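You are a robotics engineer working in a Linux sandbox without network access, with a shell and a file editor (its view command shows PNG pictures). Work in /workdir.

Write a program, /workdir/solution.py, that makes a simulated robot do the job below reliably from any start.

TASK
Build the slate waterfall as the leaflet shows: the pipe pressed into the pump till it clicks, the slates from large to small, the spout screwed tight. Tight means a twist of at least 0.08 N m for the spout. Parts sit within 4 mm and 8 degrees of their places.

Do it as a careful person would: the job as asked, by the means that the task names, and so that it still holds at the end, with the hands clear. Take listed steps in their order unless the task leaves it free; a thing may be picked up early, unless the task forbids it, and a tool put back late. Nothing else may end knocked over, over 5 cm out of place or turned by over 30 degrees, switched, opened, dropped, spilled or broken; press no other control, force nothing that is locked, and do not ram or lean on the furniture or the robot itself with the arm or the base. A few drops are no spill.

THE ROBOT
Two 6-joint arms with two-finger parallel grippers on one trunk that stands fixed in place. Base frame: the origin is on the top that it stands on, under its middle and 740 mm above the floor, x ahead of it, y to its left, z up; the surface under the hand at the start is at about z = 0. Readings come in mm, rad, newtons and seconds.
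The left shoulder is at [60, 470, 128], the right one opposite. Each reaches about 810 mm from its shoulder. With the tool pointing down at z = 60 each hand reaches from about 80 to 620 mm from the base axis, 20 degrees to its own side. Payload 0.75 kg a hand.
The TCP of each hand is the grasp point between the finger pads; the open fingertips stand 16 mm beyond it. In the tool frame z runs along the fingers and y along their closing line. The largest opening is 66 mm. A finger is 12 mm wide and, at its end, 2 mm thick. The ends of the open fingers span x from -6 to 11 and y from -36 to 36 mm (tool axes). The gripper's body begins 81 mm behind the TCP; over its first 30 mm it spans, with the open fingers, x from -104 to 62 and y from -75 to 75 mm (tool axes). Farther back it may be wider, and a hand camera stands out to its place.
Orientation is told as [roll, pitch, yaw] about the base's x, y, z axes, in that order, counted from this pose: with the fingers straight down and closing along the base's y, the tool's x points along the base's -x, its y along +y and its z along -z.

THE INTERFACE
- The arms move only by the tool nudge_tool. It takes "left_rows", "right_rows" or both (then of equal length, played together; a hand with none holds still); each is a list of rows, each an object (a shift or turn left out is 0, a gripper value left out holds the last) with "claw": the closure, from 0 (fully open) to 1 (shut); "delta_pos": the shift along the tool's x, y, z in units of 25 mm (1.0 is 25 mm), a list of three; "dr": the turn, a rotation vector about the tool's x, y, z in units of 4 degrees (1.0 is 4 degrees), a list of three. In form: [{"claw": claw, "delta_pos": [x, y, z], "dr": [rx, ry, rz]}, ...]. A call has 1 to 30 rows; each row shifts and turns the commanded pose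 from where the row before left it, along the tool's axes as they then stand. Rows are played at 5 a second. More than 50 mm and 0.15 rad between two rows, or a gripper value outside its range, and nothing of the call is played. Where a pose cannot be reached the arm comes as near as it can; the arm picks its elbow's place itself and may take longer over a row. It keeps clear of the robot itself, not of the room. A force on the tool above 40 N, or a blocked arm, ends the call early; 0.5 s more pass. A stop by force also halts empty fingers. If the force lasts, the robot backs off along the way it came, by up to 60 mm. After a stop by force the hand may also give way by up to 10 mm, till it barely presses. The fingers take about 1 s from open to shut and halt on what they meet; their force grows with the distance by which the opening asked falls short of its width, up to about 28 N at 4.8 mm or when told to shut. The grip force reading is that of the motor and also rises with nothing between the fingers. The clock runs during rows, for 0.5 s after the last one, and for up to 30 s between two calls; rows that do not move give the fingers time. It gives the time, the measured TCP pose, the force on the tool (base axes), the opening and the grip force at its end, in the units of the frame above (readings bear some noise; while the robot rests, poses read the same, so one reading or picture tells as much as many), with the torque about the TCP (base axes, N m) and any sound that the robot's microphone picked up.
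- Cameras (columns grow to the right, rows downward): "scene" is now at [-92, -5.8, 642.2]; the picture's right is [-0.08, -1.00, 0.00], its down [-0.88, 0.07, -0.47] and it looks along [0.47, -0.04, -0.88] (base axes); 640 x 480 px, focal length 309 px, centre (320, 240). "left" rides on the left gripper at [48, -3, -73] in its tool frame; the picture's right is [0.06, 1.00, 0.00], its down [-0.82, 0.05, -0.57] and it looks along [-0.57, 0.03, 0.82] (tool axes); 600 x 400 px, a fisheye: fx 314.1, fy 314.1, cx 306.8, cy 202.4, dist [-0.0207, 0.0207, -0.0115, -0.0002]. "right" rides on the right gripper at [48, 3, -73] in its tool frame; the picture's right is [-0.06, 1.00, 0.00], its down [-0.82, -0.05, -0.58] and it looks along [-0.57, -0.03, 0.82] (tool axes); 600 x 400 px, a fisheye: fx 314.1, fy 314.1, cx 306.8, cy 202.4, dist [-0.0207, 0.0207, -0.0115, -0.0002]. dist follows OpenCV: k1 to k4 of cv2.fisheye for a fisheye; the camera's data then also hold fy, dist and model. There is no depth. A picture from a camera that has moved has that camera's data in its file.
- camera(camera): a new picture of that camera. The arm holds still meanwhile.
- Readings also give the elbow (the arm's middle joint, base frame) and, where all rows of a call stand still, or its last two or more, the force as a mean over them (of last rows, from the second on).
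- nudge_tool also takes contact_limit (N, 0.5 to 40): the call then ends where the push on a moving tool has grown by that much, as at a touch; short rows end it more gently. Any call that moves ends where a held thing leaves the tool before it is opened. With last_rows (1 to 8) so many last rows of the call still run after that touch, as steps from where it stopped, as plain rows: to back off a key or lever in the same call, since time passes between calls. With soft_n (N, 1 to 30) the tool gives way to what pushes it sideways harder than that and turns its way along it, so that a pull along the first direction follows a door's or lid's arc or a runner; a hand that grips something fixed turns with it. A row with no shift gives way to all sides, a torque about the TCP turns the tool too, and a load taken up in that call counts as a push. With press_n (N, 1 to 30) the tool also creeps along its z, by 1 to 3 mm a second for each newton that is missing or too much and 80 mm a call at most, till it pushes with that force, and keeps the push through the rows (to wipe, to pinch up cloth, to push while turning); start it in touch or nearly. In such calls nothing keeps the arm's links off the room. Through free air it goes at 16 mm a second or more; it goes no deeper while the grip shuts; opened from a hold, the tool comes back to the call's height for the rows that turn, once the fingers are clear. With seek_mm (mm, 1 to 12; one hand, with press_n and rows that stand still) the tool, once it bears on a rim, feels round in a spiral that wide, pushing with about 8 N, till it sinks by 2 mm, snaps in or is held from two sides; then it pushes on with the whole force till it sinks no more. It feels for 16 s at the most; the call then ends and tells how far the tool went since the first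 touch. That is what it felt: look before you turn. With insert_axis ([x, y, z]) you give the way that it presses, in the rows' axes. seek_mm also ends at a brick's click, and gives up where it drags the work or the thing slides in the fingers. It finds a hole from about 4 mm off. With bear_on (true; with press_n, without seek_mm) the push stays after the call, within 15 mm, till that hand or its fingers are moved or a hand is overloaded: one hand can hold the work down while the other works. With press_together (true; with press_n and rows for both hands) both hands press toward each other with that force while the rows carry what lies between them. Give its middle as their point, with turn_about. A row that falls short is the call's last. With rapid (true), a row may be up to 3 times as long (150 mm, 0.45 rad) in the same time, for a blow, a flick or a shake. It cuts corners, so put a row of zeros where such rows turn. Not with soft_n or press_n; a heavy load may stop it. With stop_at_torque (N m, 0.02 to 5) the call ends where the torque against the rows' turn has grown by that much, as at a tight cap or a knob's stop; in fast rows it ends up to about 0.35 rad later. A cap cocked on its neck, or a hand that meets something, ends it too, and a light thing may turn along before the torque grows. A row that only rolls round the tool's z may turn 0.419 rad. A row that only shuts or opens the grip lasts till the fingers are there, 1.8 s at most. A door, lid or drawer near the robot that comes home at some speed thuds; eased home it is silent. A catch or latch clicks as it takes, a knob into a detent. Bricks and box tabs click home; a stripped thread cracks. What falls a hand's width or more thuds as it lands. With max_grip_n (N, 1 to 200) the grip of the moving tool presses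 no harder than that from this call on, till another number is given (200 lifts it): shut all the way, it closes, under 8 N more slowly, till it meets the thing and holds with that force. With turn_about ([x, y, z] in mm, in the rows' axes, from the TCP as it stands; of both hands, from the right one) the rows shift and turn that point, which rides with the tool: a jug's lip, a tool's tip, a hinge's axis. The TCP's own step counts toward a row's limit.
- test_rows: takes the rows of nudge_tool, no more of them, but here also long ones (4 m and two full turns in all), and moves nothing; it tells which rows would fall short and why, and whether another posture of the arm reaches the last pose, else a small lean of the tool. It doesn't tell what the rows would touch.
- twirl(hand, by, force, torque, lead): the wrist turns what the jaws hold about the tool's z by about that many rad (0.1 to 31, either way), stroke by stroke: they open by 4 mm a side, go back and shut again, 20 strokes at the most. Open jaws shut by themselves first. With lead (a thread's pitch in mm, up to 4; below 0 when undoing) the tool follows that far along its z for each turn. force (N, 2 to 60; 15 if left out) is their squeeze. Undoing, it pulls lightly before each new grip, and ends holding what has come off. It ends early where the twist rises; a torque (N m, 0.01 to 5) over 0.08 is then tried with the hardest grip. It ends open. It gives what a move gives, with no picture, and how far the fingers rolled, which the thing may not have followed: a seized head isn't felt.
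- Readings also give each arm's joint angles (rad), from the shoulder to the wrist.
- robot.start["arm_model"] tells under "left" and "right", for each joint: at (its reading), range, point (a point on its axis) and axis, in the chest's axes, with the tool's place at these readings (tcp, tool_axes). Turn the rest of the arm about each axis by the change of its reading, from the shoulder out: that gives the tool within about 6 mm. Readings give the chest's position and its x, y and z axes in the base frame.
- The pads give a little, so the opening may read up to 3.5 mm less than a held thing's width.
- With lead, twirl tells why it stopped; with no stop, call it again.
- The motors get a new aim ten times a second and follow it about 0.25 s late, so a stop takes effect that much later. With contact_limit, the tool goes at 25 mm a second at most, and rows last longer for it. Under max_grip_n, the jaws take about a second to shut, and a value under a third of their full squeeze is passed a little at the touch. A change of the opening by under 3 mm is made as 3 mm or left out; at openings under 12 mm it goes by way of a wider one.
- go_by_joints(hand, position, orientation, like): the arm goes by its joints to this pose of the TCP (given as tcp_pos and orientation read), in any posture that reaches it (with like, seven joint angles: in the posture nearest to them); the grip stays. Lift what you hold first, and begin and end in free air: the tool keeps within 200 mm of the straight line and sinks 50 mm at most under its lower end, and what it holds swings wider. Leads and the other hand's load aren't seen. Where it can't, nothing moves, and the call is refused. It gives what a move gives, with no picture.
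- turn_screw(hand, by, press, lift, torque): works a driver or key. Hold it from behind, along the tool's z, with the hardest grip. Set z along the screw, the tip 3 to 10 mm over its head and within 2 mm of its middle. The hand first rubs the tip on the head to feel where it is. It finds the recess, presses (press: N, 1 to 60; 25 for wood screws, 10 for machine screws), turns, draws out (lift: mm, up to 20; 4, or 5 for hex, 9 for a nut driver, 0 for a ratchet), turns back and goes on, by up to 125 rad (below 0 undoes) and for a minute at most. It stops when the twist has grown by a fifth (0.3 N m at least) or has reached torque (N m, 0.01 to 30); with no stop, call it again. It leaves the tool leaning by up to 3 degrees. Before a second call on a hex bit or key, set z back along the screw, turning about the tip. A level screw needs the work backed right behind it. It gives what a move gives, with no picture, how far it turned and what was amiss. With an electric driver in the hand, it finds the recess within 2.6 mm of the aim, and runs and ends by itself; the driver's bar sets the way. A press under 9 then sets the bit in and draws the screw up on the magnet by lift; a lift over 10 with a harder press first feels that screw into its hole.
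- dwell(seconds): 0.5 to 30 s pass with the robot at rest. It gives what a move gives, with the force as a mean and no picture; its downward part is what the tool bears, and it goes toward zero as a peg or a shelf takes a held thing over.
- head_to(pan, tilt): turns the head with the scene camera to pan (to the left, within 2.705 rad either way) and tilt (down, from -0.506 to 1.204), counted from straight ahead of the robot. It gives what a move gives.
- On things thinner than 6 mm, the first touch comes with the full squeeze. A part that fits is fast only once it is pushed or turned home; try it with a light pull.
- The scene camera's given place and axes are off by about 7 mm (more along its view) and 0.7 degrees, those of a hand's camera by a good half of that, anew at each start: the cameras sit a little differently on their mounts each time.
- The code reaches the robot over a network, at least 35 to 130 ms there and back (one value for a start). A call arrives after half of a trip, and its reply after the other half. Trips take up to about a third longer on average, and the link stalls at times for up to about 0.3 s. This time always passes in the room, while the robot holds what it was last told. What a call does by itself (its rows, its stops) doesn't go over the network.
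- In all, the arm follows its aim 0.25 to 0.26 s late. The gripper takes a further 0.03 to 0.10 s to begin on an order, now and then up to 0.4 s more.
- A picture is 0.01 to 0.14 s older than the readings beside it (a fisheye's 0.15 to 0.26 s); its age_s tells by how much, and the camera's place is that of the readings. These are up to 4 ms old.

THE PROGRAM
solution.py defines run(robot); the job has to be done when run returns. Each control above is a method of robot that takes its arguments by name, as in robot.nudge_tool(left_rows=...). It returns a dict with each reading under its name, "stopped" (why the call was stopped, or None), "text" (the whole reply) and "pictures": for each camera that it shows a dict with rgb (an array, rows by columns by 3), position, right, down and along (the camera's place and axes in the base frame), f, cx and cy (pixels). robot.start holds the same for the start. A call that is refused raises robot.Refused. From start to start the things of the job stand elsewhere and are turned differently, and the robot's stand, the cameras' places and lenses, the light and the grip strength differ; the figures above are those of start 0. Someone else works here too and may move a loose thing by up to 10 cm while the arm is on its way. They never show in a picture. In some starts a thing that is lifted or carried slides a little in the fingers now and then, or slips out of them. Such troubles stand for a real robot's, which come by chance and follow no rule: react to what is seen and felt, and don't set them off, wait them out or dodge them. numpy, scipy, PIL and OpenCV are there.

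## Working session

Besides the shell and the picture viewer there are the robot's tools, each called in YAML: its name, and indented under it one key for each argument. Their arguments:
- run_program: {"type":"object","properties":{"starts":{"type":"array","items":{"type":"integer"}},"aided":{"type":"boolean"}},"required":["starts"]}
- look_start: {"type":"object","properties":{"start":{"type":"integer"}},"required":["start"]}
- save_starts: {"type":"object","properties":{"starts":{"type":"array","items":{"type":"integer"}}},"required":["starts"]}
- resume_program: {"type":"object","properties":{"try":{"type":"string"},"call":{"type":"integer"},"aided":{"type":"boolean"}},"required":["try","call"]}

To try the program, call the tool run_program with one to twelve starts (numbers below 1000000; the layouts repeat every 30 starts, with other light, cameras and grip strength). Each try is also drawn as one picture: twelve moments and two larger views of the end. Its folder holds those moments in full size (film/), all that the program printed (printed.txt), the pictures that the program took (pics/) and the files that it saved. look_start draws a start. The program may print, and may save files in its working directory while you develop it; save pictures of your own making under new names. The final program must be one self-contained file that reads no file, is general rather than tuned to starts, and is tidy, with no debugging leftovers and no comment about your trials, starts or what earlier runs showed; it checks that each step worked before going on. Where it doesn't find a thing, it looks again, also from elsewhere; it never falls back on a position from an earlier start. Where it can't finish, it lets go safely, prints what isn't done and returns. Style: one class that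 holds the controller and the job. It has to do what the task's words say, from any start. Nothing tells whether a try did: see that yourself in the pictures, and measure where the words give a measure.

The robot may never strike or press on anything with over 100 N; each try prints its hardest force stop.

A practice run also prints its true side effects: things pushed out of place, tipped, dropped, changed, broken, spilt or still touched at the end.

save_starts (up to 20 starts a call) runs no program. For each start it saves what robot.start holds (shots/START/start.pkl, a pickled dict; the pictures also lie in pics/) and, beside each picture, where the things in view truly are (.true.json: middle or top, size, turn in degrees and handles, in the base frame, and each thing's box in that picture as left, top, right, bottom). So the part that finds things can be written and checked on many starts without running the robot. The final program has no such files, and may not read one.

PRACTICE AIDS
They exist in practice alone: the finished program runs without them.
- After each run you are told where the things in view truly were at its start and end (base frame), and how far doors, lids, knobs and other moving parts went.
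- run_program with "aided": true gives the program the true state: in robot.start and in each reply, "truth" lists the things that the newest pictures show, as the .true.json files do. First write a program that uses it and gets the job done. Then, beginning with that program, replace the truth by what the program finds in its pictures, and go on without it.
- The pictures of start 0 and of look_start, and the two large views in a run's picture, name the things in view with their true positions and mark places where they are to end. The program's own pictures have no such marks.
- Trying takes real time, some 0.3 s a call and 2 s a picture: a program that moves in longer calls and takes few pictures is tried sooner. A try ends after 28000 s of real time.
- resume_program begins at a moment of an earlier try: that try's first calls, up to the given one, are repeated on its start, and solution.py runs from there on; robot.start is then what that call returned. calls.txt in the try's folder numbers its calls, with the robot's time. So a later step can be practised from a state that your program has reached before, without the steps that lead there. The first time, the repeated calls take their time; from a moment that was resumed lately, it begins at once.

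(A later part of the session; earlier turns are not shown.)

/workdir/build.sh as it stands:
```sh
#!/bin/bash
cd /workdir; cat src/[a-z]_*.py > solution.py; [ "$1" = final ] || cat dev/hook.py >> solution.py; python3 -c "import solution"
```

```bash
cd /workdir; sed -n 420,860p src/g_job.py
```

```text
            yield True

    def scan(self, point, kind):
        """Looks for parts of one kind round a point of the table."""
        self.calibrate(self.nearer_hand(point))
        view = self.look_down(self.nearer_hand(point), point, 290)
        if view:
            self.add_hints([view], point[:2] + [[-220], [220]], [kind])

    def confirm(self, hand, thing):
        """Looks at a thing from close by and corrects its pose. If it isn't there, what is there is noted instead."""
        self.calibrate(hand)
        shape = SHAPES[thing.kind]
        point, distance = apply(thing.pose, 0.6 * shape.size[2] * UP), 180 + 0.5 * max(shape.size)
        side = self.random.choice((1, -1))
        view = self.look_aslant(hand, point, distance, side) if thing.kind in ("pipe", "cup", *FALLEN) else None
        view = view or self.look_down(hand, point, distance)
        found, thing.views = view and self.recognise(view, thing, 22, 180), [view] if view else []
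        if found and thing.kind in ("pipe", *FALLEN):
            thing.views += filter(None, [self.look_aslant(hand, point, distance, -side)])
            result = self.best_fit(thing.views, shape, thing, *doubts(thing))
            thing.pose, found = result.pose, thing.kind == "pipe" or result.support > 0.55
        if found:
            for other in self.loose:
                if other is not thing and apart(other, thing) < 220:
                    self.recognise(view, other, 16, 12)
            for view in thing.views:
                self.mark_strangers(view)
        else:
            self.refuted.append(Record(kind=thing.kind, pose=thing.pose))
            self.forget(thing, [thing.kind])
            self.add_hints(thing.views[:1], thing.pose[:2, 3] + [[-140], [140]])
        return found

    def recognise(self, view, thing, reach, swivel):
        """Corrects a thing's pose if the view shows it within `reach` mm and `swivel` degrees of that pose."""
        alike = likeness(beside_table(view), SHAPES[thing.kind])
        found = locate(view, thing.kind, thing.pose, reach, swivel, alike, self.screens(thing))
        if found.score > 0.5:
            thing.pose, thing.score = found.pose, 1 + found.score
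        return found.score > 0.5

    def best_fit(self, views, shape, thing, starts, spread):
        return max((fit(views, shape, start, spread, (6, 4, 3, 2, 2), self.screens(thing)) for start in starts),
                   key=lambda result: result.support)

    # ------------------------------------------------------------ calibration and the work in progress

    def sight_basin(self, view, pose, reach):
        """The best fit of the basin near this pose, in a view whose own pose is in doubt."""
        shape, screens, results = SHAPES["basin"], self.screens(self.basin), []
        for share in (-0.045, -0.015, 0.015, 0.045):
            start = shifted(pose, share * (pose[:3, 3] - view.pose[:3, 3]))
            start = search(view, shape, start, reach, np.radians(np.arange(-6, 7, 2)), motion="swing")
            results.append(fit([view], shape, start, [30, 30, 15, 0.05, 0.05, 0.1], (6, 4, 3, 2, 2), screens))
        return max(results, key=lambda result: result.support)

    def repose(self, view):
        """Gives a hand's view the pose that follows from the calibration as it now stands."""
        arm = self.arms[view.hand]
        view.pose = make_pose(*true_tool(view.hand, view.q, arm.calibration)) @ true_mount(arm.mount, arm.calibration)

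    def calibrate(self, hand):
        """Finds the errors of an arm's joints and of its camera's mount from views of the basin, once."""
        arm = self.arms[hand]
        if arm.sightings:
            return
        site, views, sightings = make_site(self.basin.pose, 1.5 if self.sighted_by else 15), [], []
        arm.calibration[:] = 0
        for option in CALIBRATION_VIEWS:
            view = self.look(hand, apply(upright(*site.place), 30 * UP), [option]) if len(views) < 9 else None
            result = view and self.sight_basin(view, upright(*site.place), 30 if len(views) > 1 else 60)
            if result and result.support > 0.62 and result.seen > 0.4:
                views.append(view)
                sightings.append(make_sighting(result.matches[0], site))
                adjust(sightings, arm.calibration)
        for index, view in enumerate(views):
            self.repose(view)
            result = fit([view], SHAPES["basin"], upright(*site.place), [5, 5, 5, 0.02, 0.02, 0.02], (4, 3, 2, 2),
                         self.screens(self.basin))
            if result.support > 0.62:
                sightings[index] = make_sighting(result.matches[0], site)
        while len(sightings) >= 5:
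            errors = adjust(sightings, arm.calibration)
            if max(errors) < 0.7:
                arm.sightings = sightings
                if self.sighted_by is None:
                    self.move_work(upright(*site.place))
                return
            del sightings[np.argmax(errors)]
        arm.calibration[:] = 0
        self.lose_basin(f"the {hand} hand's views of the basin don't agree")

    def move_work(self, pose):
        """Gives the basin a new pose, and all that is built in it."""
        change = pose @ inverse(self.basin.pose)
        for thing in self.built:
            thing.pose = pose if thing is self.basin else change @ thing.pose

    def part(self, kind):
        return next((thing for thing in self.built if thing.kind == kind), None)

    def inspect(self, hand):
        """Two views of the work from different sides. They update the basin, the calibration and the pipe."""
        self.calibrate(hand)
        arm, shape, pipe = self.arms[hand], SHAPES["basin"], self.part("pipe")
        point, distance = (apply(self.basin.pose, 130 * UP), 215) if pipe else (apply(self.basin.pose, 35 * UP), 210)
        views = []
        for side in (1, -1):
            view = self.look_aslant(hand, point, distance, side)
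            if view is None:
                raise RuntimeError(f"the {hand} hand can't get a view of the basin")
            views.append(view)
        starts = [search(view, shape, self.basin.pose, 12, np.radians([-2, -1, 0, 1, 2])) for view in views]
        results = [fit(views, shape, start, slide_spread(shape), screens=self.screens(self.basin))
                   for start in (self.basin.pose, *starts)]
        self.move_work(max(results, key=lambda result: result.support).pose)
        site = make_site(self.basin.pose)
        results = [fit([view], shape, self.basin.pose, [2, 2, 2, 0.01, 0.01, 0.01], screens=self.screens(self.basin))
                   for view in views]
        if min(result.support for result in results) < 0.55:
            self.lose_basin("the basin isn't where it was")
        arm.sightings += [make_sighting(result.matches[0], site) for result in results]
        adjust(arm.sightings, arm.calibration)
        self.move_work(upright(*site.place))
        for view in views:
            self.repose(view)
        self.sighted_by = hand
        watched = ("pump",) if not pipe else ("deck", SLATES[-1]) if self.part("spout") else ("deck", "pipe")
        for thing in self.built[1:]:
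            thing.views = []
            if thing is self.built[-1] or thing.kind in watched:
                self.measure(views, thing)

    def measure(self, views, thing):
        """Fits a built part, starting from its place, and notes whether it is seen there."""
        shape = SHAPES.get(f"built {thing.kind}", SHAPES[thing.kind])
        starts = [nearest_stance(thing.kind, self.goal(thing.step), thing.pose)]
        spread = [2, 2, 2, 0.02, 0.02, 0 if shape.round else 0.08]
        if thing.kind == "pipe":
            starts, spread = leanings(starts[0]), [0.7, 0.7, 0.7, 0.03, 0.03, 0]
        if thing.kind in SLATES:
            starts = [starts[0] @ upright(0, 0, 0, yaw) for yaw in (0, 0.15, -0.15, 0.3, -0.3)]
        if thing.kind == "spout":
            starts = [search(view, shape, shifted(starts[0], rise * UP), 14) for rise in (0, 3.5, 7) for view in views]
        result = self.best_fit(views, shape, thing, starts, spread)
        thing.seen, thing.views = result.support > 0.45, views
        thing.pose = result.pose if thing.seen else starts[0]

    # ------------------------------------------------------------ choosing a grip

    def opening_for(self, hand, path, grip, boxes):
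        """How wide the fingers may open round a part along this path, and how far the arm then keeps from the boxes."""
        for spare in (16, 11, 7):
            opening = min(grip.width + spare, FULL_OPENING) if grip.width else 0
            gap = self.clearance(hand, path, boxes, hand_balls(opening)).min()
            if gap > 3 or gap < -5:
                break
        return opening, gap

    def shaft(self, hand, tool, height):
        """The joint vectors from just under this pose of the tool up by `height`; None if the arm can't take them."""
        path = [self.joints_for(hand, shifted(tool, rise * UP)) for rise in np.linspace(-3, height, 4)]
        return None if any(q is None for q in path) else np.array(path)

    def access(self, hand, kind, pose, grip, top, boxes, carried=True):
        """The cost of coming straight down from height `top` to a part at `pose`; infinite if that can't be done."""
        path = self.shaft(hand, pose @ grip.pose, top - pose[2, 3]) if grip.pose[2, 2] < -0.6 else None
        if path is None:
            return math.inf
        opening, gap = self.opening_for(hand, path, grip, boxes)
        balls = np.vstack([hand_balls(opening), balls_of(kind, inverse(grip.pose))]) if carried else hand_balls(opening)
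        room = gaps(*arm_balls(hand, path, hand_balls(opening)), GUARDS).min()
        if gap < 0.5 or room < -15 or self.clearance(hand, path[-1], boxes, balls)[0] < 10:
            return math.inf
        if room < 28 and not self.accepted(hand, path, min(opening + 6, FULL_OPENING)):
            return math.inf
        stretch = max(0, 0.9 - path[:, 2].min()) * 3 + max(0, 0.55 - path[:, 4].min()) * 4
        strain = stretch + norm(path[0, [3, 5]] * (0.35, 0.18))
        return 10 / (gap + 1.5) + 8 / max(opening - grip.width, 4) - 0.5 + strain + 0.08 * max(0, 15 - room)

    def best_pick(self, hand, thing, grip):
        """The cheapest (cost, stance) for taking a loose thing with this grip."""
        boxes = self.obstacles(thing)
        options = [(self.access(hand, thing.kind, pose, grip, TRAVEL_HEIGHT, boxes) + self.crowding(thing, pose, grip),
                    pose) for pose in stances(thing.kind, thing.pose)]
        return min(options, key=lambda option: option[0])

    def crowding(self, thing, pose, grip):
        """A cost for unknown things that show where the hand would come down; close views count the most."""
        balls = hand_balls(min(grip.width + 16, FULL_OPENING))
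        points = apply(pose @ grip.pose, balls[:, :3])[:, None] + (balls[:, 3, None, None] + 3) * UNDERSIDE
        points = points[points[..., 2] < CLUTTER_HEIGHT]
        strange, shown = np.zeros(len(points)), 0.05
        for view in (*getattr(thing, "views", ()), *self.overviews):
            uv = pixels(view, points)
            weight = sample(view.free, uv) * (1 if view.hand else 0.1)
            strange, shown = strange + weight * sample(view.strangers, uv), shown + weight
        return 1.5 * np.sort(strange / shown * np.minimum(1, (CLUTTER_HEIGHT - points[:, 2]) / 30))[-6:].sum()

    def best_place(self, hand, step, grip, pose=None, top=None):
        """The cheapest (cost, stance) for setting a part in its place with this grip, or for gripping it at `pose`."""
        boxes, carried, top = self.surroundings(step), pose is None, top or self.hover_height(step)
        pose = shifted(self.goal(step), (step.rest - step.place[2, 3]) * UP) if carried else pose
        return min(((self.access(hand, step.kind, stance, grip, top, boxes, carried), stance)
                    for stance in stances(step.kind, pose)), key=lambda option: option[0])

    def surroundings(self, step):
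        """What the hand has to keep clear of at a part's place."""
        beside = ("basin", "cup") if step.kind in ("pipe", "spout") else ("basin", "cup", "pipe", "spout")
        return self.obstacles(*(thing for thing in self.built if thing.kind not in beside or thing.step is step))

    @staticmethod
    def hover_height(step):
        return PIPE_TOP + 25 if step.guide == "pipe" else TRAVEL_HEIGHT + 20 * (step.kind == "cup")

    def goal(self, step):
        """Where a part is to end: over the middle of its guide, and turned with the basin."""
        base = self.part("deck").pose if step.guide == "deck" else self.basin.pose
        goal = upright(*base[:2, 3], 0, yaw_of(base)) @ step.place
        if step.guide == "pump":
            pump = self.part("pump").pose
            goal = upright(*apply(pump, 34 * UP)[:2], goal[2, 3], yaw_of(pump))
        return self.on_pipe(goal) if step.guide == "pipe" else goal

    def on_pipe(self, pose):
        """The pose, shifted sideways onto the pipe's axis."""
        pipe = self.part("pipe").pose
        along = np.clip((pose[2, 3] + 5 - pipe[2, 3]) / pipe[2, 2], 0, 158)
        return make_pose(np.r_[apply(pipe, along * UP)[:2], pose[2, 3]], pose[:3, :3])

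    def cheapest(self, hold, pick, place=lambda hand, grip: (0, None)):
        """The best hand and grip, given what the pick and the placing cost with each; None if none will do.
        Hands and leans that have had trouble in this step count as dearer."""
        best = None
        for hand, way, lean in itertools.product(HANDS, hold.ways, hold.leans):
            grip = make_grip(hold, lean, *way)
            troubled = [plan.grip.lean for plan in self.setbacks if plan and plan.hand == hand]
            bias = grip.cost + 0.3 * (hand != self.sighted_by) + 0.4 * len(troubled) + 0.6 * troubled.count(lean) ** 2
            pick_cost, start = pick(hand, grip)
            if pick_cost + bias < (best.cost if best else math.inf):
                place_cost, end = place(hand, grip)
                if pick_cost + place_cost + bias < (best.cost if best else math.inf):
                    best = Record(cost=pick_cost + place_cost + bias, hand=hand, grip=grip, start=start, end=end)
        return best

    def plan_direct(self, thing, step):
        return self.cheapest(HOLDS[thing.kind], lambda hand, grip: self.best_pick(hand, thing, grip),
                             lambda hand, grip: self.best_place(hand, step, righted(thing.kind, grip)))

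    def free_spots(self, thing):
        """Places on the table that are clear of everything and near to both arms, the best first."""
        shape, boxes = SHAPES[thing.kind], self.obstacles(thing)
        radius = math.hypot(*shape.size[:2]) / 2
        spots = table_grid(25, [(75, -325), (450, 326)])
        room = gaps(spots + 12 * UP, radius, boxes + [make_box(self.basin.pose, SHAPES["basin"].size)])
        reach = np.max([norm(spots[:, :2] - SHOULDER[hand][:2]) for hand in HANDS], axis=0)
        strewn = sum(sample(blur(view.strangers, 0.25 * radius + 3), pixels(view, spots)) for view in self.overviews)
        merit = np.where(room > 20, np.minimum(room, 70) - 0.3 * reach - 50 * strewn, -math.inf)
        for _ in range(8):
            if merit.max() > -math.inf:
                spot = spots[merit.argmax()]
                merit[norm(spots - spot) < 70] = -math.inf
                yield [Record(kind=thing.kind, pose=upright(*spot, yaw))
                       for yaw in np.radians(np.arange(0, 360 / shape.symmetry, 45))]

    def plan_relay(self, thing, step):
        """A move to a free spot on the table from which the thing can be taken to its place."""
        def pick(hand, grip):
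            return self.best_pick(hand, thing, grip)

        best, hold = None, HOLDS[thing.kind]
        usual = self.cheapest(hold, pick)
        cramped = not usual or usual.cost > 5
        makeshift = cramped and thing.kind in MAKESHIFTS and self.cheapest(MAKESHIFTS[thing.kind], pick)
        if makeshift and (not usual or makeshift.cost + 2 < usual.cost):
            hold = MAKESHIFTS[thing.kind]
        for spot in self.free_spots(thing) if thing.kind != "pipe" and (usual or makeshift) else ():
            for there in spot:
                first = self.cheapest(hold, pick, lambda hand, grip: self.best_pick(hand, there, grip))
                second = first and self.plan_direct(there, step)
                if second and (best is None or first.cost + second.cost < best.cost):
                    best, best.cost = first, first.cost + second.cost
            if best and best.cost < 6:
                break
        return best

    def plan_drag(self, slate):
        """A straight pull, with the shut fingertips in a slate's hole, to where there is more room round it."""
        boxes, points, options = self.obstacles(slate), balls_of(slate.kind, slate.pose)[:, :3], []
        for way in level(np.vstack([circle(2 * length, count=16) for length in (70, 120)]), 0):
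            end, room = slate.pose[:3, 3] + way, gaps(points + np.linspace((0, 0, 0), way, 7)[:, None], 0, boxes).min(1)
            if room.min() > min(room[0], 6) - 1 and end[0] > 40:
                reach = max(norm(end[:2] - SHOULDER[hand][:2]) for hand in HANDS)
                options.append((min(room[-1], gaps(end, 0, GUARDS) - 30, 50) - 0.1 * (reach + norm(way)), way))
        for _, way in sorted(options, key=lambda option: -option[0])[:6]:
            def pull(hand, grip):
                return min(((sum(self.access(hand, slate.kind, pose, grip, TRAVEL_HEIGHT, boxes, False)
                                 for pose in (stance, shifted(stance, way))), stance)
                            for stance in stances(slate.kind, slate.pose)), key=lambda option: option[0])

            plan = self.cheapest(HOOK, pull)
            if plan:
                plan.end = shifted(plan.start, way)
                return plan
        return None

    # ------------------------------------------------------------ taking hold

    def approach(self, thing, plan, top):
        """Brings the open fingers down round a thing, from where it would hang at height `top`. Returns its stance."""
        def tool(rise):
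            return thing.pose @ upright(0, 0, rise) @ stance @ plan.grip.pose

        hand, self.plan, stance = plan.hand, plan, inverse(thing.pose) @ plan.start
        lift = top - plan.start[2, 3]
        if not any(self.travel(hand, self.joints_for(hand, tool(lift + extra))) for extra in (0, 30, 60)):
            raise RuntimeError(f"the {hand} arm finds no way to the {thing.kind}")
        self.slide(hand, tool(52))
        self.begin_steering(hand)
        self.sight_closely(self.picture(hand), thing)
        self.open_round(hand, tool(0), plan.grip, thing)
        for rise in (40, 30, 22, 15, 9, 4, 0):
            if self.steer(hand, tool(rise), PAD)[2] > 4 and self.arms[hand].force[2] > 7:
                raise RuntimeError(f"the fingers met something on their way to the {thing.kind}")
        return thing.pose @ stance

    def sight_closely(self, view, thing):
        """Corrects a thing's pose by a view from just over it, together with its earlier views if they agree."""
        shape, wobble = SHAPES[thing.kind], 0.02 * (thing.kind == "pipe")
        spread = np.array([3, 3, 1.5, wobble, wobble, 0 if shape.round else 0.05])
        starts = [thing.pose, search(view, shape, thing.pose, 7)]
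        joint = self.best_fit([*thing.views, view], shape, thing, starts, spread)
        alone = self.best_fit([view], shape, thing, starts, spread * (1, 1, 0.4, 0.3, 0.3, 1))
        if alone.support < 0.4:
            raise RuntimeError(f"the {thing.kind} isn't where it was")
        thing.pose = joint.pose if joint.matches[-1].agree.mean() > alone.support - 0.1 else alone.pose

    def open_round(self, hand, tool, grip, thing):
        """Opens the fingers as wide as is safe round a thing, for the tool at this pose and above it."""
        step, path = getattr(thing, "step", None), self.shaft(hand, tool, 50)
        boxes = self.surroundings(step) if step else self.obstacles(thing)
        self.set_opening(hand, self.opening_for(hand, self.arms[hand].q if path is None else path, grip, boxes)[0])

    def shut(self, hand, grip, kind):
        self.set_opening(hand, 0, max_grip_n=grip.squeeze)
        self.call("dwell", seconds=0.7)
        if not max(min(grip.width, SHAPES[kind].size[1]) - 7, 2) < self.arms[hand].opening < grip.width + 4:
            raise RuntimeError(f"the fingers didn't get the {kind}")

    def pick(self, thing, plan, top=TRAVEL_HEIGHT):
        """Takes a thing and lifts it to height `top`."""
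        hand, arm = plan.hand, self.arms[plan.hand]
        stance = self.approach(thing, plan, max(top, thing.pose[2, 3] + 52))
        self.shut(hand, plan.grip, thing.kind)
        arm.held = Record(kind=thing.kind, pose=inverse(self.tool(hand)) @ stance, width=arm.opening, grip=plan.grip,
                          support=None)
        arm.held.pose[1, 3] = inverse(plan.grip.pose)[1, 3]
        if thing.kind == "pipe":
            self.clicked = False
            self.stands = [Record(kind="stand", pose=upright(*stance[:2, 3], 0, yaw_of(stance)))]
        self.built = [other for other in self.built if other is not thing]
        self.forget(thing)
        self.rise(hand, top - thing.pose[2, 3])
        self.check_hold(hand)

    def drag(self, slate, plan):
        """Hooks the shut fingertips into a slate's hole and pulls it over the table."""
        start = self.approach(slate, plan, TRAVEL_HEIGHT) @ plan.grip.pose
        way = (plan.end - plan.start)[:3, 3] * (1, 1, 0)
        for step in np.linspace((0, 0, 0), way, int(norm(way) / 6))[1:]:
            if norm(self.steer(plan.hand, shifted(start, step), PAD)[:2]) > 6:
                raise RuntimeError(f"the {slate.kind} doesn't follow the pull")
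            slate.pose[:2, 3] = plan.start[:2, 3] + step[:2]
        self.rise(plan.hand, TRAVEL_HEIGHT)

    def plan_regrip(self, thing, hold, top, **placing):
        """A plan for gripping a part that is built in, with a hand that has inspected it."""
        def pick(hand, grip):
            return self.best_place(hand, thing.step, grip, thing.pose, top)

        plan = self.cheapest(HOLDS[hold], pick, **placing)
        if plan is None:
            raise RuntimeError(f"no hand can reach the {thing.kind} in its place")
        if plan.hand != self.sighted_by:
            self.inspect(plan.hand)
            plan.start = nearest_stance(thing.kind, thing.pose, plan.start)
        return plan

    def check_hold(self, hand, free=True):
        """Sees that the part is still in the fingers, and how it lies there. Most likely it has stayed or slid
        along its height; where it hangs `free`, a shift or a swing can be seen too."""
        arm = self.arms[hand]
        held, shape = arm.held, SHAPES.get(f"held {arm.held.kind}", SHAPES[arm.held.kind])
        view = self.picture(hand)
        if arm.opening < held.width - 5:
            raise RuntimeError(f"the {held.kind} has slipped out of the fingers")
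        tool, screens, usual = self.tool(hand), self.screens(), held.support or 0.75
        loose = np.array([2, 2, 2, 0.05, 0.05, 0 if shape.round else 0.05])
        firm = loose * (0, 1, 1, 1, 0, 0) if held.kind in ("pipe", "spacer", "spout") else loose

        def fitted(pose, spread, reaches=(10, 7, 5, 3, 2, 2)):
            return fit([view], shape, tool @ pose, spread, reaches, screens)

        best = fitted(held.pose, firm) if held.support is None else fitted(held.pose, 0.03 * firm, (2, 2))
        enough, shown = np.clip(best.support + 0.3, 0.5, usual - 0.15), 0.6 * best.seen
        slid = [held.pose @ sink for sink in SINKS]
        turned = [swing @ held.pose for swing in SWINGS] + [held.pose @ shift for shift in SHIFTS] if free else []
        for starts, spread, margin in (slid, firm, 0.08), (turned, loose, 0.15):
            rivals = [fitted(start, spread) for start in starts if best.support < usual - 0.15]
            better = [rival for rival in rivals
                      if rival.seen > shown and rival.support > max(best.support + margin, enough)]
            best = max(better, key=lambda result: result.support, default=best)
        if best.support > min(enough, usual - 0.2):
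            held.pose, held.support = inverse(tool) @ best.pose, np.clip(best.support, 0.7, 0.9)
        held.askew = best.support < 0.35 or norm(to_rotvec((held.pose @ held.grip.pose)[:3, :3])) > 0.2
        return view

    def held_pose(self, hand):
        return self.tool(hand) @ self.arms[hand].held.pose

    def rise(self, hand, height):
        self.slide(hand, shifted(self.tool(hand), height * UP))

    def let_go(self, hand, thing, top):
        """Opens the fingers a little and draws the hand straight up, till it is as if the thing hung at `top`."""
        arm, height = self.arms[hand], self.held_pose(hand)[2, 3]
        self.open_round(hand, self.tool(hand), arm.held.grip, thing)
        arm.held = None
        self.rise(hand, top - height)

    # ------------------------------------------------------------ setting down

    def carry(self, hand, pose):
        arm = self.arms[hand]
        if not self.travel(hand, self.joints_for(hand, pose @ inverse(arm.held.pose))):
            raise RuntimeError(f"the {hand} arm finds no way with the {arm.held.kind}")
        self.begin_steering(hand)
        return self.check_hold(hand)

    def check_guide(self, hand, view, guide):
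```

```bash
cd /workdir; sed -n 860,1279p src/g_job.py
```

```text
    def check_guide(self, hand, view, guide):
        """Sees that the basin is still there, and corrects the pose of what the held part is to go on or into,
        if enough of them shows past that part."""
        held = boxes_of(Record(kind=self.arms[hand].held.kind, pose=self.held_pose(hand)))
        for thing in self.basin, guide:
            shape = SHAPES[thing.kind]
            spread = [1, 1, 0.5, 0, 0, 0 if shape.round else 0.01]
            result = fit([view], shape, thing.pose, spread, (6, 4, 3, 2, 2), self.screens(thing) + held)
            if len(result.matches[0].agree) > 60 and result.support < 0.15 and thing is self.basin:
                self.lose_basin("the basin has been moved")
            if len(result.matches[0].agree) > 25 and result.support > 0.55 and thing is guide:
                guide.pose = result.pose

    def steer_held(self, hand, pose, held_up=math.inf):
        held = self.arms[hand].held
        return self.steer(hand, pose @ inverse(held.pose), held.pose[:3, 3], held_up)

    def lower(self, hand, course, heights):
        """Lowers the held part through these heights along `course`, which gives its pose at each.
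        Tells whether it has come to bear on something."""
        arm, least = self.arms[hand], math.inf
        for height in heights:
            least = min(least + 0.5, arm.force[2])
            behind = self.steer_held(hand, course(height))[2]
            if behind > max(2.2, 6 - 0.75 * (arm.force[2] - least)):
                return True
        return False

    def enter(self, hand, course, step):
        """Taps the held part lightly on its guide's opening, a little aside each time, till it sinks in."""
        ledge = step.entry
        for offset in TAP_OFFSETS[:8 if step.kind == "pipe" else None] @ turn(2, yaw_of(self.tool(hand))).T:
            for rise in (5, 2):
                self.steer_held(hand, shifted(course(ledge + rise), offset))
            for depth, needed in ((2, 0.8), (4.5, 2.2), (7, 3.5)):
                self.steer_held(hand, shifted(course(ledge - depth), offset), held_up=1.2)
                height = self.held_pose(hand)[2, 3]
                if height < max(ledge - 3.5, step.rest + 1.5):
                    return True
                if height > ledge - needed:
                    break
            if step.kind == "pipe":
                self.steer_held(hand, course(step.entry + 8))
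                self.sight_foot(hand, 0.8 * (height - step.entry))
            else:
                ledge = np.clip(height, step.entry - 2.5, step.entry + 2.5)
        return False

    def sight_foot(self, hand, excess):
        """One picture can't tell whether the pipe has slid or swung in the fingers. Once a touch has told by how
        much its foot was thought too high, a picture gives the swing."""
        held, view = self.arms[hand].held, self.picture(hand)
        tool = self.tool(hand)
        starts = [tool @ held.pose @ make_pose((0, 0, 43 - excess), turn(1, angle)) @ upright(0, 0, -43)
                  for angle in (0, 0.04, -0.04, 0.08, -0.08)]
        result = self.best_fit([view], SHAPES["held pipe"], held, starts, [0, 1, 0, 0.03, 0.05, 0])
        if result.support > 0.6:
            held.pose = inverse(tool) @ result.pose

    def insert(self, hand, step, goal):
        """Takes the held part from just over its guide down till it bears on its seat. Tells whether it got there."""
        def course(height):
            pose = shifted(goal, (height - goal[2, 3]) * UP)
            return self.on_pipe(pose) if step.guide == "pipe" else pose

        if self.lower(hand, course, step.entry + np.array([24, 18, 13, 9, 6])) or not self.enter(hand, course, step):
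            return False
        heights = np.r_[np.arange(step.entry - 12, step.rest + 3, -5),
                        np.arange(step.rest + 1, step.place[2, 3] - 12, -3)]
        borne = self.lower(hand, course, heights[heights < self.held_pose(hand)[2, 3]])
        if step.kind == "deck" and not self.seated(hand, step):
            borne = self.ease_in(hand, step, nearest_stance("deck", self.basin.pose @ step.place, goal))
        if not self.seated(hand, step):
            self.check_hold(hand, free=False)
        return borne and self.seated(hand, step) or step.kind == "pipe" and self.clicked

    def seated(self, hand, step):
        pose = self.held_pose(hand)
        return step.place[2, 3] - 3 < pose[2, 3] < step.rest + 2.5 and tilt_of(pose) < 0.06

    def ease_in(self, hand, step, goal):
        """Lifts the deck off the basin's rim and lowers it again, a bit aside and turned each time, till it is in."""
        heights = step.rest + np.arange(15, -7, -3)
        for count, offset in enumerate(TAP_OFFSETS[:12]):
            pose = goal @ upright(*offset[:2], -goal[2, 3], 0.004 * math.sqrt(count) * math.sin(1.7 * count))
            self.steer_held(hand, shifted(pose, (step.rest + 19) * UP))
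            if count % 4 == 0:
                self.check_hold(hand)
            if self.lower(hand, lambda height: shifted(pose, height * UP), heights) and self.seated(hand, step):
                return True
        return False

    def place(self, hand, step):
        """Sets the held part in its place, upright however it lay, and lets go of it."""
        arm, top = self.arms[hand], self.hover_height(step)
        arm.held.pose, arm.held.grip = arm.held.pose @ SHAPES[arm.held.kind].lay, righted(arm.held.kind, arm.held.grip)
        arm.held.kind = step.kind
        goal = self.best_place(hand, step, arm.held.grip)[1]
        view = self.carry(hand, shifted(goal, (top - goal[2, 3]) * UP))
        for attempt in range(3):
            if self.held_pose(hand)[2, 3] > step.entry + 45 or attempt:
                self.slide(hand, shifted(goal, (step.entry + 30 - goal[2, 3]) * UP) @ inverse(arm.held.pose))
                view = self.check_hold(hand)
            if arm.held.askew:
                raise RuntimeError(f"the {step.kind} lies askew in the fingers")
            self.check_guide(hand, view, self.part(step.guide))
            goal = nearest_stance(step.kind, self.goal(step), goal)
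            if self.insert(hand, step, goal):
                self.built.append(Record(kind=step.kind, pose=goal, step=step))
                self.sort_hints()
                self.let_go(hand, self.built[-1], top)
                return
            self.rise(hand, step.entry + 30 - self.held_pose(hand)[2, 3])
            self.begin_steering(hand)
        raise RuntimeError(f"the {step.kind} doesn't go into its place")

    def put_down(self, hand, pose):
        """Sets the held part on the table, or the pipe into its stand, where it becomes a loose thing."""
        def course(height):
            return shifted(pose, height * UP)

        held = self.arms[hand].held
        self.carry(hand, course(TRAVEL_HEIGHT))
        self.slide(hand, course(60 if held.kind == "pipe" else 30) @ inverse(held.pose))
        if held.kind != "pipe":
            self.lower(hand, course, [20, 12, 6, 2, -1, -4, -7])
        elif self.insert(hand, INTO_STAND, pose):
            self.stands = []
        else:
            raise RuntimeError("the pipe doesn't go back into its stand")
        there = self.held_pose(hand)
        if there[2, 3] > 12:
            raise RuntimeError(f"something is in the way of the {held.kind}")
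        there = upright(*there[:2, 3], INTO_STAND.rest if held.kind == "pipe" else 0, yaw_of(there))
        self.hints.append(Record(kind=held.kind, pose=there, score=2.0))
        self.sort_hints()
        self.let_go(hand, self.hints[-1], TRAVEL_HEIGHT)

    def set_aside(self, hand):
        """Frees a hand of what it holds."""
        held = self.arms[hand].held
        if held.kind == "pipe" and self.stands:
            return self.put_down(hand, self.stands[0].pose)
        options = [self.best_pick(hand, there, held.grip) for spot in self.free_spots(held) for there in spot]
        cost, pose = min(options, key=lambda option: option[0] + self.random.uniform(), default=(math.inf, None))
        if cost == math.inf:
            raise RuntimeError(f"there is no room to put the {held.kind} down")
        self.put_down(hand, pose)

    # ------------------------------------------------------------ the pipe's click and the spout's thread

    def press_home(self, pipe):
        """Takes the pipe by its stud, so that the fingertips bear on its shoulder, and pushes, harder each time,
        till it clicks."""
        top = pipe.pose[2, 3] + 60
        plan = self.plan_regrip(pipe, "stud", top)
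        hand, arm = plan.hand, self.arms[plan.hand]
        self.approach(pipe, plan, top)
        self.shut(hand, plan.grip, "pipe")
        start = self.tool(hand)
        for force in PUSHES:
            rest = self.joints_for(hand, shifted(start, (self.tool(hand) - start)[2, 3] * UP))
            if not self.clicked and rest is not None:
                give = force * thrust(hand, rest, PAD)
                firm = rest + lead(hand, rest, way_of(give)) + give
                self.play(hand, [*np.linspace(arm.aim, firm, 6)[1:], firm, firm])
        self.play(hand, list(np.linspace(arm.aim, arm.q + lead(hand, arm.q), 4)[1:]))
        self.set_opening(hand, plan.grip.width + 16)
        self.rise(hand, 60)

    def plan_stroke(self, hand, axis):
        """The cost and the tool poses, a step apart, of a stroke that turns the spout in, with the fingers
        as upright as the arm's reach allows while its elbow stays bent."""
        outward = math.atan2(*(axis - SHOULDER[hand][:2])[::-1])
        boxes, balls = self.obstacles(*self.built), hand_balls(41)
        for bend, lean, steps in itertools.product((0.75, 0.55, 0.35), STROKE_LEANS, (10, 8, 6, 5, 4)):
            height = PIPE_SHOULDER + 4.3 + 5 * math.cos(lean) + 6 * math.sin(lean)
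            poses = [make_pose((*axis, height), tool_axes(outward - k * STROKE_STEP, lean))
                     @ upright(-5 * math.sin(lean), 0, -11) for k in range(-steps, steps + 1)]
            path = [self.joints_for(hand, shifted(pose, rise * UP)) for pose in poses for rise in (0, 8)]
            if all(q is not None and q[2] > bend for q in path) and self.clearance(hand, path, boxes, balls).min() > 8:
                return 10 * (lean + 1 - bend), poses
        return math.inf, None

    def swing(self, hand, poses):
        """Takes the open fingers round the spout through these poses, a little raised."""
        self.sweep(hand, [self.joints_for(hand, shifted(pose, 5 * UP)) for pose in poses], 1.2)

    def stroke(self, hand, poses, grip=None, friction=0.0):
        """Steps through the poses with open fingers, or with the spout in the grip till it resists.
        Gives the twist at each step."""
        held_up = -math.inf if grip else math.inf
        for rise in (2, 0, 0, 0):
            if abs(self.steer(hand, shifted(poses[0], rise * UP), PAD, held_up)[2]) < 1.3 and not rise:
                break
        if grip:
            self.shut(hand, grip, "spout")
        twists = []
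        for pose in poses[1:]:
            miss = self.steer(hand, pose, PAD, held_up)
            twists.append(self.arms[hand].twist - friction)
            if grip and (resists(twists) or norm(miss[:2]) > 2.5):
                break
        if grip:
            self.set_opening(hand, grip.width + 16)
        return twists

    def tighten(self, spout):
        """Screws the spout down stroke by stroke, which also sets the pipe upright. The wrist's own friction is
        felt first, with open fingers. The spout is tight when a fresh grip meets the full twist at once."""
        top = spout.pose[2, 3] + 52
        costs = {hand: self.plan_stroke(hand, self.basin.pose[:2, 3])[0] for hand in HANDS}
        plan = self.plan_regrip(spout, "spout", top, place=lambda hand, grip: (costs[hand], None))
        hand, grip = plan.hand, plan.grip
        entry = self.approach(spout, plan, top) @ grip.pose
        aside = spout.pose[:2, 3] - self.basin.pose[:2, 3]
        poses = self.plan_stroke(hand, self.basin.pose[:2, 3] + aside / max(1, norm(aside)))[1]
        if poses is None:
            raise RuntimeError("the spout is too far away to be turned")
        middle = len(poses) // 2
        self.slide(hand, shifted(poses[middle], 5 * UP), 0.4)
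        self.swing(hand, poses[middle::-1])
        twists = self.stroke(hand, poses)
        friction, self.tight = np.median(twists), False
        for _ in range(math.ceil(MOST_TURN / STROKE_STEP / len(twists))):
            self.swing(hand, poses[len(twists)::-1])
            self.rezero(hand)
            twists = self.stroke(hand, poses, grip, friction)
            if len(twists) <= 5 and resists(twists):
                self.tight = True
                break
        self.swing(hand, [poses[k] for k in np.linspace(len(twists), middle, len(poses)).round().astype(int)])
        self.slide(hand, shifted(entry, 5 * UP), 0.4)
        self.rise(hand, 50)
        self.part("pipe").pose = self.goal(self.part("pipe").step)

    def turn_back(self, slate):
        """Takes the top slate, which lies loose under the spout, by its sides and turns it to its place."""
        top = slate.pose[2, 3] + 60
        plan = self.plan_regrip(slate, slate.kind, top)
        start = self.approach(slate, plan, top)
        self.shut(plan.hand, plan.grip, slate.kind)
        goal = nearest_stance(slate.kind, self.goal(slate.step), start)
        error = wrap(yaw_of(start) - yaw_of(goal))
        for yaw in np.linspace(error, -math.copysign(GRIP_SLACK, error), 5)[1:]:
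            self.steer(plan.hand, goal @ upright(0, 0, 0, yaw) @ plan.grip.pose, PAD, -math.inf)
        self.open_round(plan.hand, self.tool(plan.hand), plan.grip, slate)
        self.rise(plan.hand, 60)

    # ------------------------------------------------------------ the steps

    def fetch(self, step):
        """Takes the step's part in a hand that can place it, by way of a spot on the table if need be."""
        for _ in range(5):
            thing = self.find(step.kind)
            plan = self.plan_direct(thing, step)
            direct = plan is not None and plan.cost < 7
            if not direct:
                relay = self.plan_relay(thing, step)
                direct = plan is not None and (relay is None or plan.cost < relay.cost + 2)
                plan = plan if direct else relay
            plan = plan or step.kind in SLATES and self.plan_drag(thing)
            if not plan:
                raise RuntimeError(f"no hand can take the {step.kind} to its place")
            if direct and self.sighted_by != plan.hand:
                self.inspect(plan.hand)
            if thing.views[0].hand != plan.hand and not self.confirm(plan.hand, thing):
                continue
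            plan.start = nearest_stance(thing.kind, thing.pose, plan.start)
            if not plan.grip.width:
                self.drag(thing, plan)
                continue
            self.pick(thing, plan)
            if direct:
                return plan.hand
            self.put_down(plan.hand, plan.end)
        raise RuntimeError(f"the {step.kind} can't be brought to a hand")

    def review(self, thing):
        """Inspects a part at the top of the work, twice if need be. Tells what is amiss with it, or None."""
        for _ in range(2):
            self.inspect(self.sighted_by or self.nearer_hand(self.basin.pose[:3, 3]))
            miss = inverse(nearest_stance(thing.kind, self.goal(thing.step), thing.pose)) @ thing.pose
            proud = thing.step.rest - thing.step.place[2, 3] if thing.kind == "spout" and not self.tight else 0
            turned = abs(yaw_of(miss)) > 0.085 and not SHAPES[thing.kind].round
            aside = norm(miss[:2, 3]) > (6 if thing.step.guide == "pipe" and not self.tight else 3.5) + 2 * proud
            if thing.seen and not aside and not turned and miss[2, 3] < proud + 3:
                return None
        return "sits off its place" if thing.seen else "isn't seen in its place"

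    def complete(self, step):
        """Does what is left to do of a step."""
        if self.built[-1].step is not step:
            self.place(self.fetch(step), step)
        thing = self.built[-1]
        fault = self.review(thing)
        if fault and thing.seen and step.kind not in ("pipe", "spout"):
            top = self.hover_height(step)
            plan = self.plan_regrip(thing, step.kind, max(top, thing.pose[2, 3] + 52),
                                    place=lambda hand, grip: self.best_place(hand, step, grip))
            self.pick(thing, plan, top)
            self.place(plan.hand, step)
            fault = self.review(self.built[-1])
        if step.kind == "pipe" and not self.clicked:
            self.press_home(thing)
            if not self.clicked:
                raise RuntimeError("the pipe hasn't clicked")
            fault = self.review(thing)
        if step.kind == "spout" and not self.tight:
            self.tighten(thing)
            fault = self.review(thing)
            self.tight &= not (fault and thing.seen)
            if not self.tight:
                raise RuntimeError(f"the spout {fault or 'is loose'}")
        if fault:
            self.remarks.append(f"the {step.kind} {fault}")

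    def align(self, slate):
        """Sees whether the tightening has turned the top slate, and turns it back if so."""
        fault = self.review(slate)
        if fault and slate.seen:
            self.turn_back(slate)
            fault = self.review(slate)
        if fault:
            raise RuntimeError(f"the {slate.kind} {fault}")

    def retreat(self, hand):
        """Draws a hand up till it is in free air; toward its shoulder too, where it can't go straight up."""
        arm = self.arms[hand]
        for _ in range(9):
            if self.clearance(hand, arm.q, self.screens() + GUARDS, self.balls(hand), CLUTTER_HEIGHT)[0] < 12:
                q = self.joints_for(hand, shifted(self.tool(hand), 30 * UP))
                self.sweep(hand, [arm.q - (0, 0.06, 0, 0, 0, 0) if q is None else q], 0.7)
        arm.aim = arm.q
        self.rezero(hand)

    def recover(self):
        """Brings the hands up into free air and frees them. A part that has left the fingers is looked for
        below them, where it may also lie on its side."""
        self.refuted, dropped = [], {}
        for hand, arm in self.arms.items():
            if arm.held and arm.opening < arm.held.width - 5:
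                dropped[standing(arm.held.kind)] = self.held_pose(hand)[:3, 3] * (1, 1, 0)
                arm.held = None
            if not arm.parked:
                if arm.held is None:
                    self.set_opening(hand, arm.opening + 12)
                self.retreat(hand)
        if self.basin_lost:
            self.survey()
        for hand, arm in self.arms.items():
            if arm.held:
                self.set_aside(hand)
                self.sighted_by = None
        for kind, point in dropped.items():
            region = np.clip(point[:2] + [[-250], [250]], *TABLE)
            self.regions.update({fallen: region for fallen in FALLEN if standing(fallen) == kind})
            self.scan(point, kind)

    def persist(self, action, *arguments):
        """Does something, and after trouble tries again, a few times."""
        self.setbacks = []
        for attempt in range(ATTEMPTS):
            try:
                if attempt:
                    self.recover()
                return action(*arguments)
            except Exception:
                self.setbacks.append(self.plan)
                if attempt == ATTEMPTS - 1:
                    raise

    def begin(self):
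        """Measures the basin, and the pipe, which stands in the way of whatever is taken near it."""
        if self.basin_lost:
            self.survey()
        self.inspect(self.nearer_hand(self.basin.pose[:3, 3]))
        self.find("pipe")

    def give_up(self, hand):
        """Lowers what can't be put down properly till it touches something, and lets go of it there."""
        arm, start = self.arms[hand], self.held_pose(hand)
            self.begin_steering(hand)
            self.lower(hand, lambda height: shifted(start, (height - start[2, 3]) * UP),
                       np.arange(start[2, 3], -10, -4))
        arm.held = None
        self.set_opening(hand, arm.opening + 16)
        self.retreat(hand)

    def withdraw(self):
        """Frees the hands and takes them to their rests."""
        self.basin_lost = False
            self.recover()
        for hand in HANDS:
            if self.arms[hand].held:
                self.give_up(hand)
            self.park(hand)

    def build(self):
        """Does the leaflet's steps in their order, takes the hands clear and tells what isn't done."""
        left = list(STEPS)
        try:
            self.persist(self.begin)
            while left:
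                self.persist(self.complete, left[0])
                left.pop(0)
            self.persist(self.align, self.part(SLATES[-1]))
        except Exception as trouble:
            self.remarks += [str(trouble), *(f"not done: {step.kind}" for step in left)]
        try:
            self.persist(self.withdraw)
        except Exception as trouble:
            self.remarks.append(f"the hands aren't clear: {trouble}")
        print("\n".join(self.remarks) or "The waterfall is built.")


def run(robot):
    Builder(robot).build()
```

```bash
cd /workdir; W=170 ./st 070_start217 070_start220 070_start242 | head -150
```

```text
## 070_start217 The waterfall is built. rec 3 tests 516 END t=2077 cpu=103 pics=173 mem=360 
 122 REPLY  None ["left hand out of reach, approached as far as the arm can: row 6 (row 6: the arm can't take that pose from this posture; short by 24.0 mm and 0.017 rad)
 138 TROUBLE in pick the pump isn't where it was
 148 confirm -> False left pump (193.8 353.7 0.0 y34.6 t0.0) 1.96 #64
 420 REPLY  None ['heard: snap']
 798 put_down (375.0 -25.0 0.0 y90.0 t0.0)
1321 put_down (125.0 0.0 0.0 y180.0 t0.0)
1445 confirm -> False left spacer (487.6 730.0 0.0 y0.0 t0.0) 0.50 #756
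1449 confirm -> False left spacer (671.4 736.8 0.0 y0.0 t0.0) 0.50 #757
1459 confirm -> False right spacer (229.7 -424.1 0.0 y0.0 t0.0) 0.46 #758
1528 TROUBLE in pick the right arm finds no way to the spacer
pump:119 pump:141 jacket:209 pipe:314 deck:437 cup:533 cup:667 largest:760 spacer:900 large:975 spacer:1059 middle:1150 spacer:1216 small:1291 spacer:1436 spacer:1532 smallest:1610 spout:1672 
## 070_start220 The waterfall is built. rec 3 tests 65 END t=1817 cpu=62 pics=144 mem=333 
 348 REPLY  None ['heard: snap']
1005 REPLY  stopped in row 5 (right hand): the held thing left the tool []
1005 TROUBLE in pick the right arm was stopped: stopped in row 5 (right hand): the held thing left the tool
1038 TROUBLE in pick the fingers didn't get the middle slate
1053 confirm -> False right middle slate (390.4 -196.6 -0.6 y117.3 t0.0) 1.87 #540
pump:107 jacket:170 pipe:243 deck:366 cup:446 cup:602 largest:670 spacer:741 large:820 spacer:907 middle:979 middle:1016 middle:1045 spacer:1119 small:1184 spacer:1249 smallest:1312 spout:1377 
## 070_start242 The waterfall is built. rec 2 tests 267 END t=1803 cpu=65 pics=159 mem=345 
 249 REPLY  None ["left hand out of reach, approached as far as the arm can: row 6 (row 6: the arm can't take that pose from this posture; short by 11.0 mm and 0.035 rad)
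 252 REPLY  None ['left hand out of reach, approached as far as the arm can: row 6 (row 6: joint 5 at its end (1 is at the shoulder); short by 18.0 mm and 0.017 rad)']
 321 enter -> False after 0 steps: 
 321 insert -> False rel (-0.2 0.1 23.3 y-0.4 t0.3)
 374 REPLY  None ['heard: snap']
 843 put_down (75.0 175.0 0.0 y90.0 t0.0)
1402 REPLY  stopped in row 6 (right hand): the held thing left the tool []
1402 TROUBLE in pick the right arm was stopped: stopped in row 6 (right hand): the held thing left the tool
pump:116 jacket:175 pipe:233 deck:390 cup:468 cup:614 largest:677 spacer:745 large:816 spacer:954 middle:1044 spacer:1108 small:1180 spacer:1240 smallest:1311 spout:1378 spout:1412 
```

```bash
cd /workdir; rm -rf src_070; cp -r src src_070; ./build.sh final; wc solution.py; grep -n "truth\|open(\|pickle" solution.py; head -30 solution.py; cat dev/hook.py | head -60
```

```text
  2202  13955 117076 solution.py
"""Builds the slate waterfall: pump, jacket, pipe, deck, cups, slates with spacers, spout."""
import contextlib
import itertools
import math
from types import SimpleNamespace as Record

import cv2
import numpy as np
from scipy.spatial.transform import Rotation

# ---------------------------------------------------------------- poses and the arms' kinematics
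# Lengths are in mm, angles in rad. A pose is a 4 x 4 matrix. Joint vectors leave out the
# dummy joint and count about the same axes on both arms.

HANDS = ("left", "right")
OTHER = {"left": "right", "right": "left"}
UP = np.array([0.0, 0.0, 1.0])
TOOL_DOWN = np.diag([-1.0, 1.0, -1.0])
SHOULDER = {"left": np.array([60.0, 470.0, 128.0]), "right": np.array([60.0, -470.0, 128.0])}
JOINT_SIGN = {"left": np.array([-1, 1, 1, -1, 1, -1]), "right": np.ones(6)}
JOINT_LOW = np.array([-3.0, -1.765, 0.35, -2.7, 0.22, -2.9])
JOINT_HIGH = np.array([3.0, 1.17, 3.05, 2.7, 2.15, 2.9])
JOINT_STIFFNESS = np.array([300.0, 300.0, 300.0, 80.0, 80.0, 80.0])
UPPER_ARM = np.array([59.5, 0.0, 300.0])
FOREARM = 300.0
HAND_LENGTH = 199.8
FULL_OPENING = 66.0


def turn(axis, angle):


# ======== development hook (not part of the solution)
import pickle, traceback, time, functools
np.set_printoptions(precision=1, suppress=True, linewidth=200)
LOG = Record(steps=[], fits=[], views=[], job=None, t=0, truth={}, depth=0, pics=0, calls=0, images={})
def pp(P): return "(%.1f %.1f %.1f y%.1f t%.1f)" % (*P[:3, 3], math.degrees(yaw_of(P)), math.degrees(tilt_of(P)))
class Abort(BaseException): pass
LINES = []
def say(*a): LINES.append(" ".join(map(str, ("%4.0f" % LOG.t, *a))))
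class Spy:
    def __init__(s, r): s.r = r; s.start = r.start; s.Refused = r.Refused
    def __getattr__(s, n):
        def f(**k):
            LOG.calls += 1
            try: r = getattr(s.r, n)(**k)
            except s.r.Refused as e: say("REFUSED", n, e); raise
            LOG.t = r.get("time_s", LOG.t)
            if n == "camera": LOG.pics += 1; LOG.last = r["pictures"][k["camera"]]; LOG.truth = r.get("truth", [])
            extra = [l for l in r["text"].splitlines() if l and not l.startswith(("time_s", "left_", "right_", "chest", "head pan", "Picture", "picture", "left joints", "right joints", "stopped in"))]
            if n == "test_rows": LOG.tests = getattr(LOG, "tests", 0) + 1; LOG.calls -= 0
            elif r.get("stopped") or "press_n" in k or any(w in r["text"] for w in ("heard", "short")): say("REPLY", n, r.get("stopped"), extra)
            return r
        return f
_mv = make_view
def make_view(p):
    v = _mv(p); v.index = LOG.pics; LOG.images[v.index] = cv2.imencode('.jpg', np.asarray(p['rgb']), [1, 97, cv2.IMWRITE_JPEG_SAMPLING_FACTOR, cv2.IMWRITE_JPEG_SAMPLING_FACTOR_444])[1]; return v
_fit = fit
NAMES = {id(s): k for k, s in SHAPES.items()}
def fit(views, shape, pose, *a, **k):
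    r = _fit(views, shape, pose, *a, **k)
    import sys
    who = sys._getframe(1).f_code.co_name
    if who in ("<genexpr>", "best_fit", "locate"):
        fr = sys._getframe(1)
        while fr.f_code.co_name in ("<genexpr>", "best_fit", "locate", "<listcomp>"): fr = fr.f_back
        who = fr.f_code.co_name
    if who not in ("detect", "stand_support") and (who != "sight_basin" or r.support > 0.75):
        LOG.fits.append(dict(who=who, kind=NAMES.get(id(shape), "?"), t=LOG.t, pose=r.pose, start=pose, support=r.support, seen=r.seen, tools={h: LOG.job.tool(h) for h in HANDS}, args=(a, k),
                             views=[(v.index, v.hand, v.pose.copy(), v.lens, m.uv.astype(np.float32), m.agree.astype(np.float16), np.packbits(v.free > 0.5)) for v, m in zip(views, r.matches)]))
        r.n = len(LOG.fits) - 1
        if who in ("check_guide",) or who in VERBOSE:
            d = inverse(pose) @ r.pose
            say("fit#%d" % (len(LOG.fits) - 1), who, NAMES.get(id(shape)), "sup %.2f seen %.2f n%d" % (r.support, r.seen, len(r.matches[-1].agree)), "moved", d[:3, 3], np.degrees(to_rotvec(d[:3, :3])),
                *(["rel", pp(inverse(LOG.job.basin.pose) @ r.pose)] if who == "measure" else []))
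    return r
VERBOSE = ()
def trace(name, before=None, after=None):
    f = getattr(Builder, name)
    def g(self, *a, **k):
        LOG.job = self
        if before: say(name, before(self, *a, **k))
        LOG.depth += 1
        try: r = f(self, *a, **k)
        except RuntimeError as e:
            if not getattr(e, "told", 0): e.told = 1; say("TROUBLE in", name, e)
            raise
        except Exception as e:
            if not getattr(e, "told", 0): e.told = 1; say("TROUBLE CRASH in", name, traceback.format_exc()[-900:]); print("CRASH", traceback.format_exc()[-500:])
            raise
```

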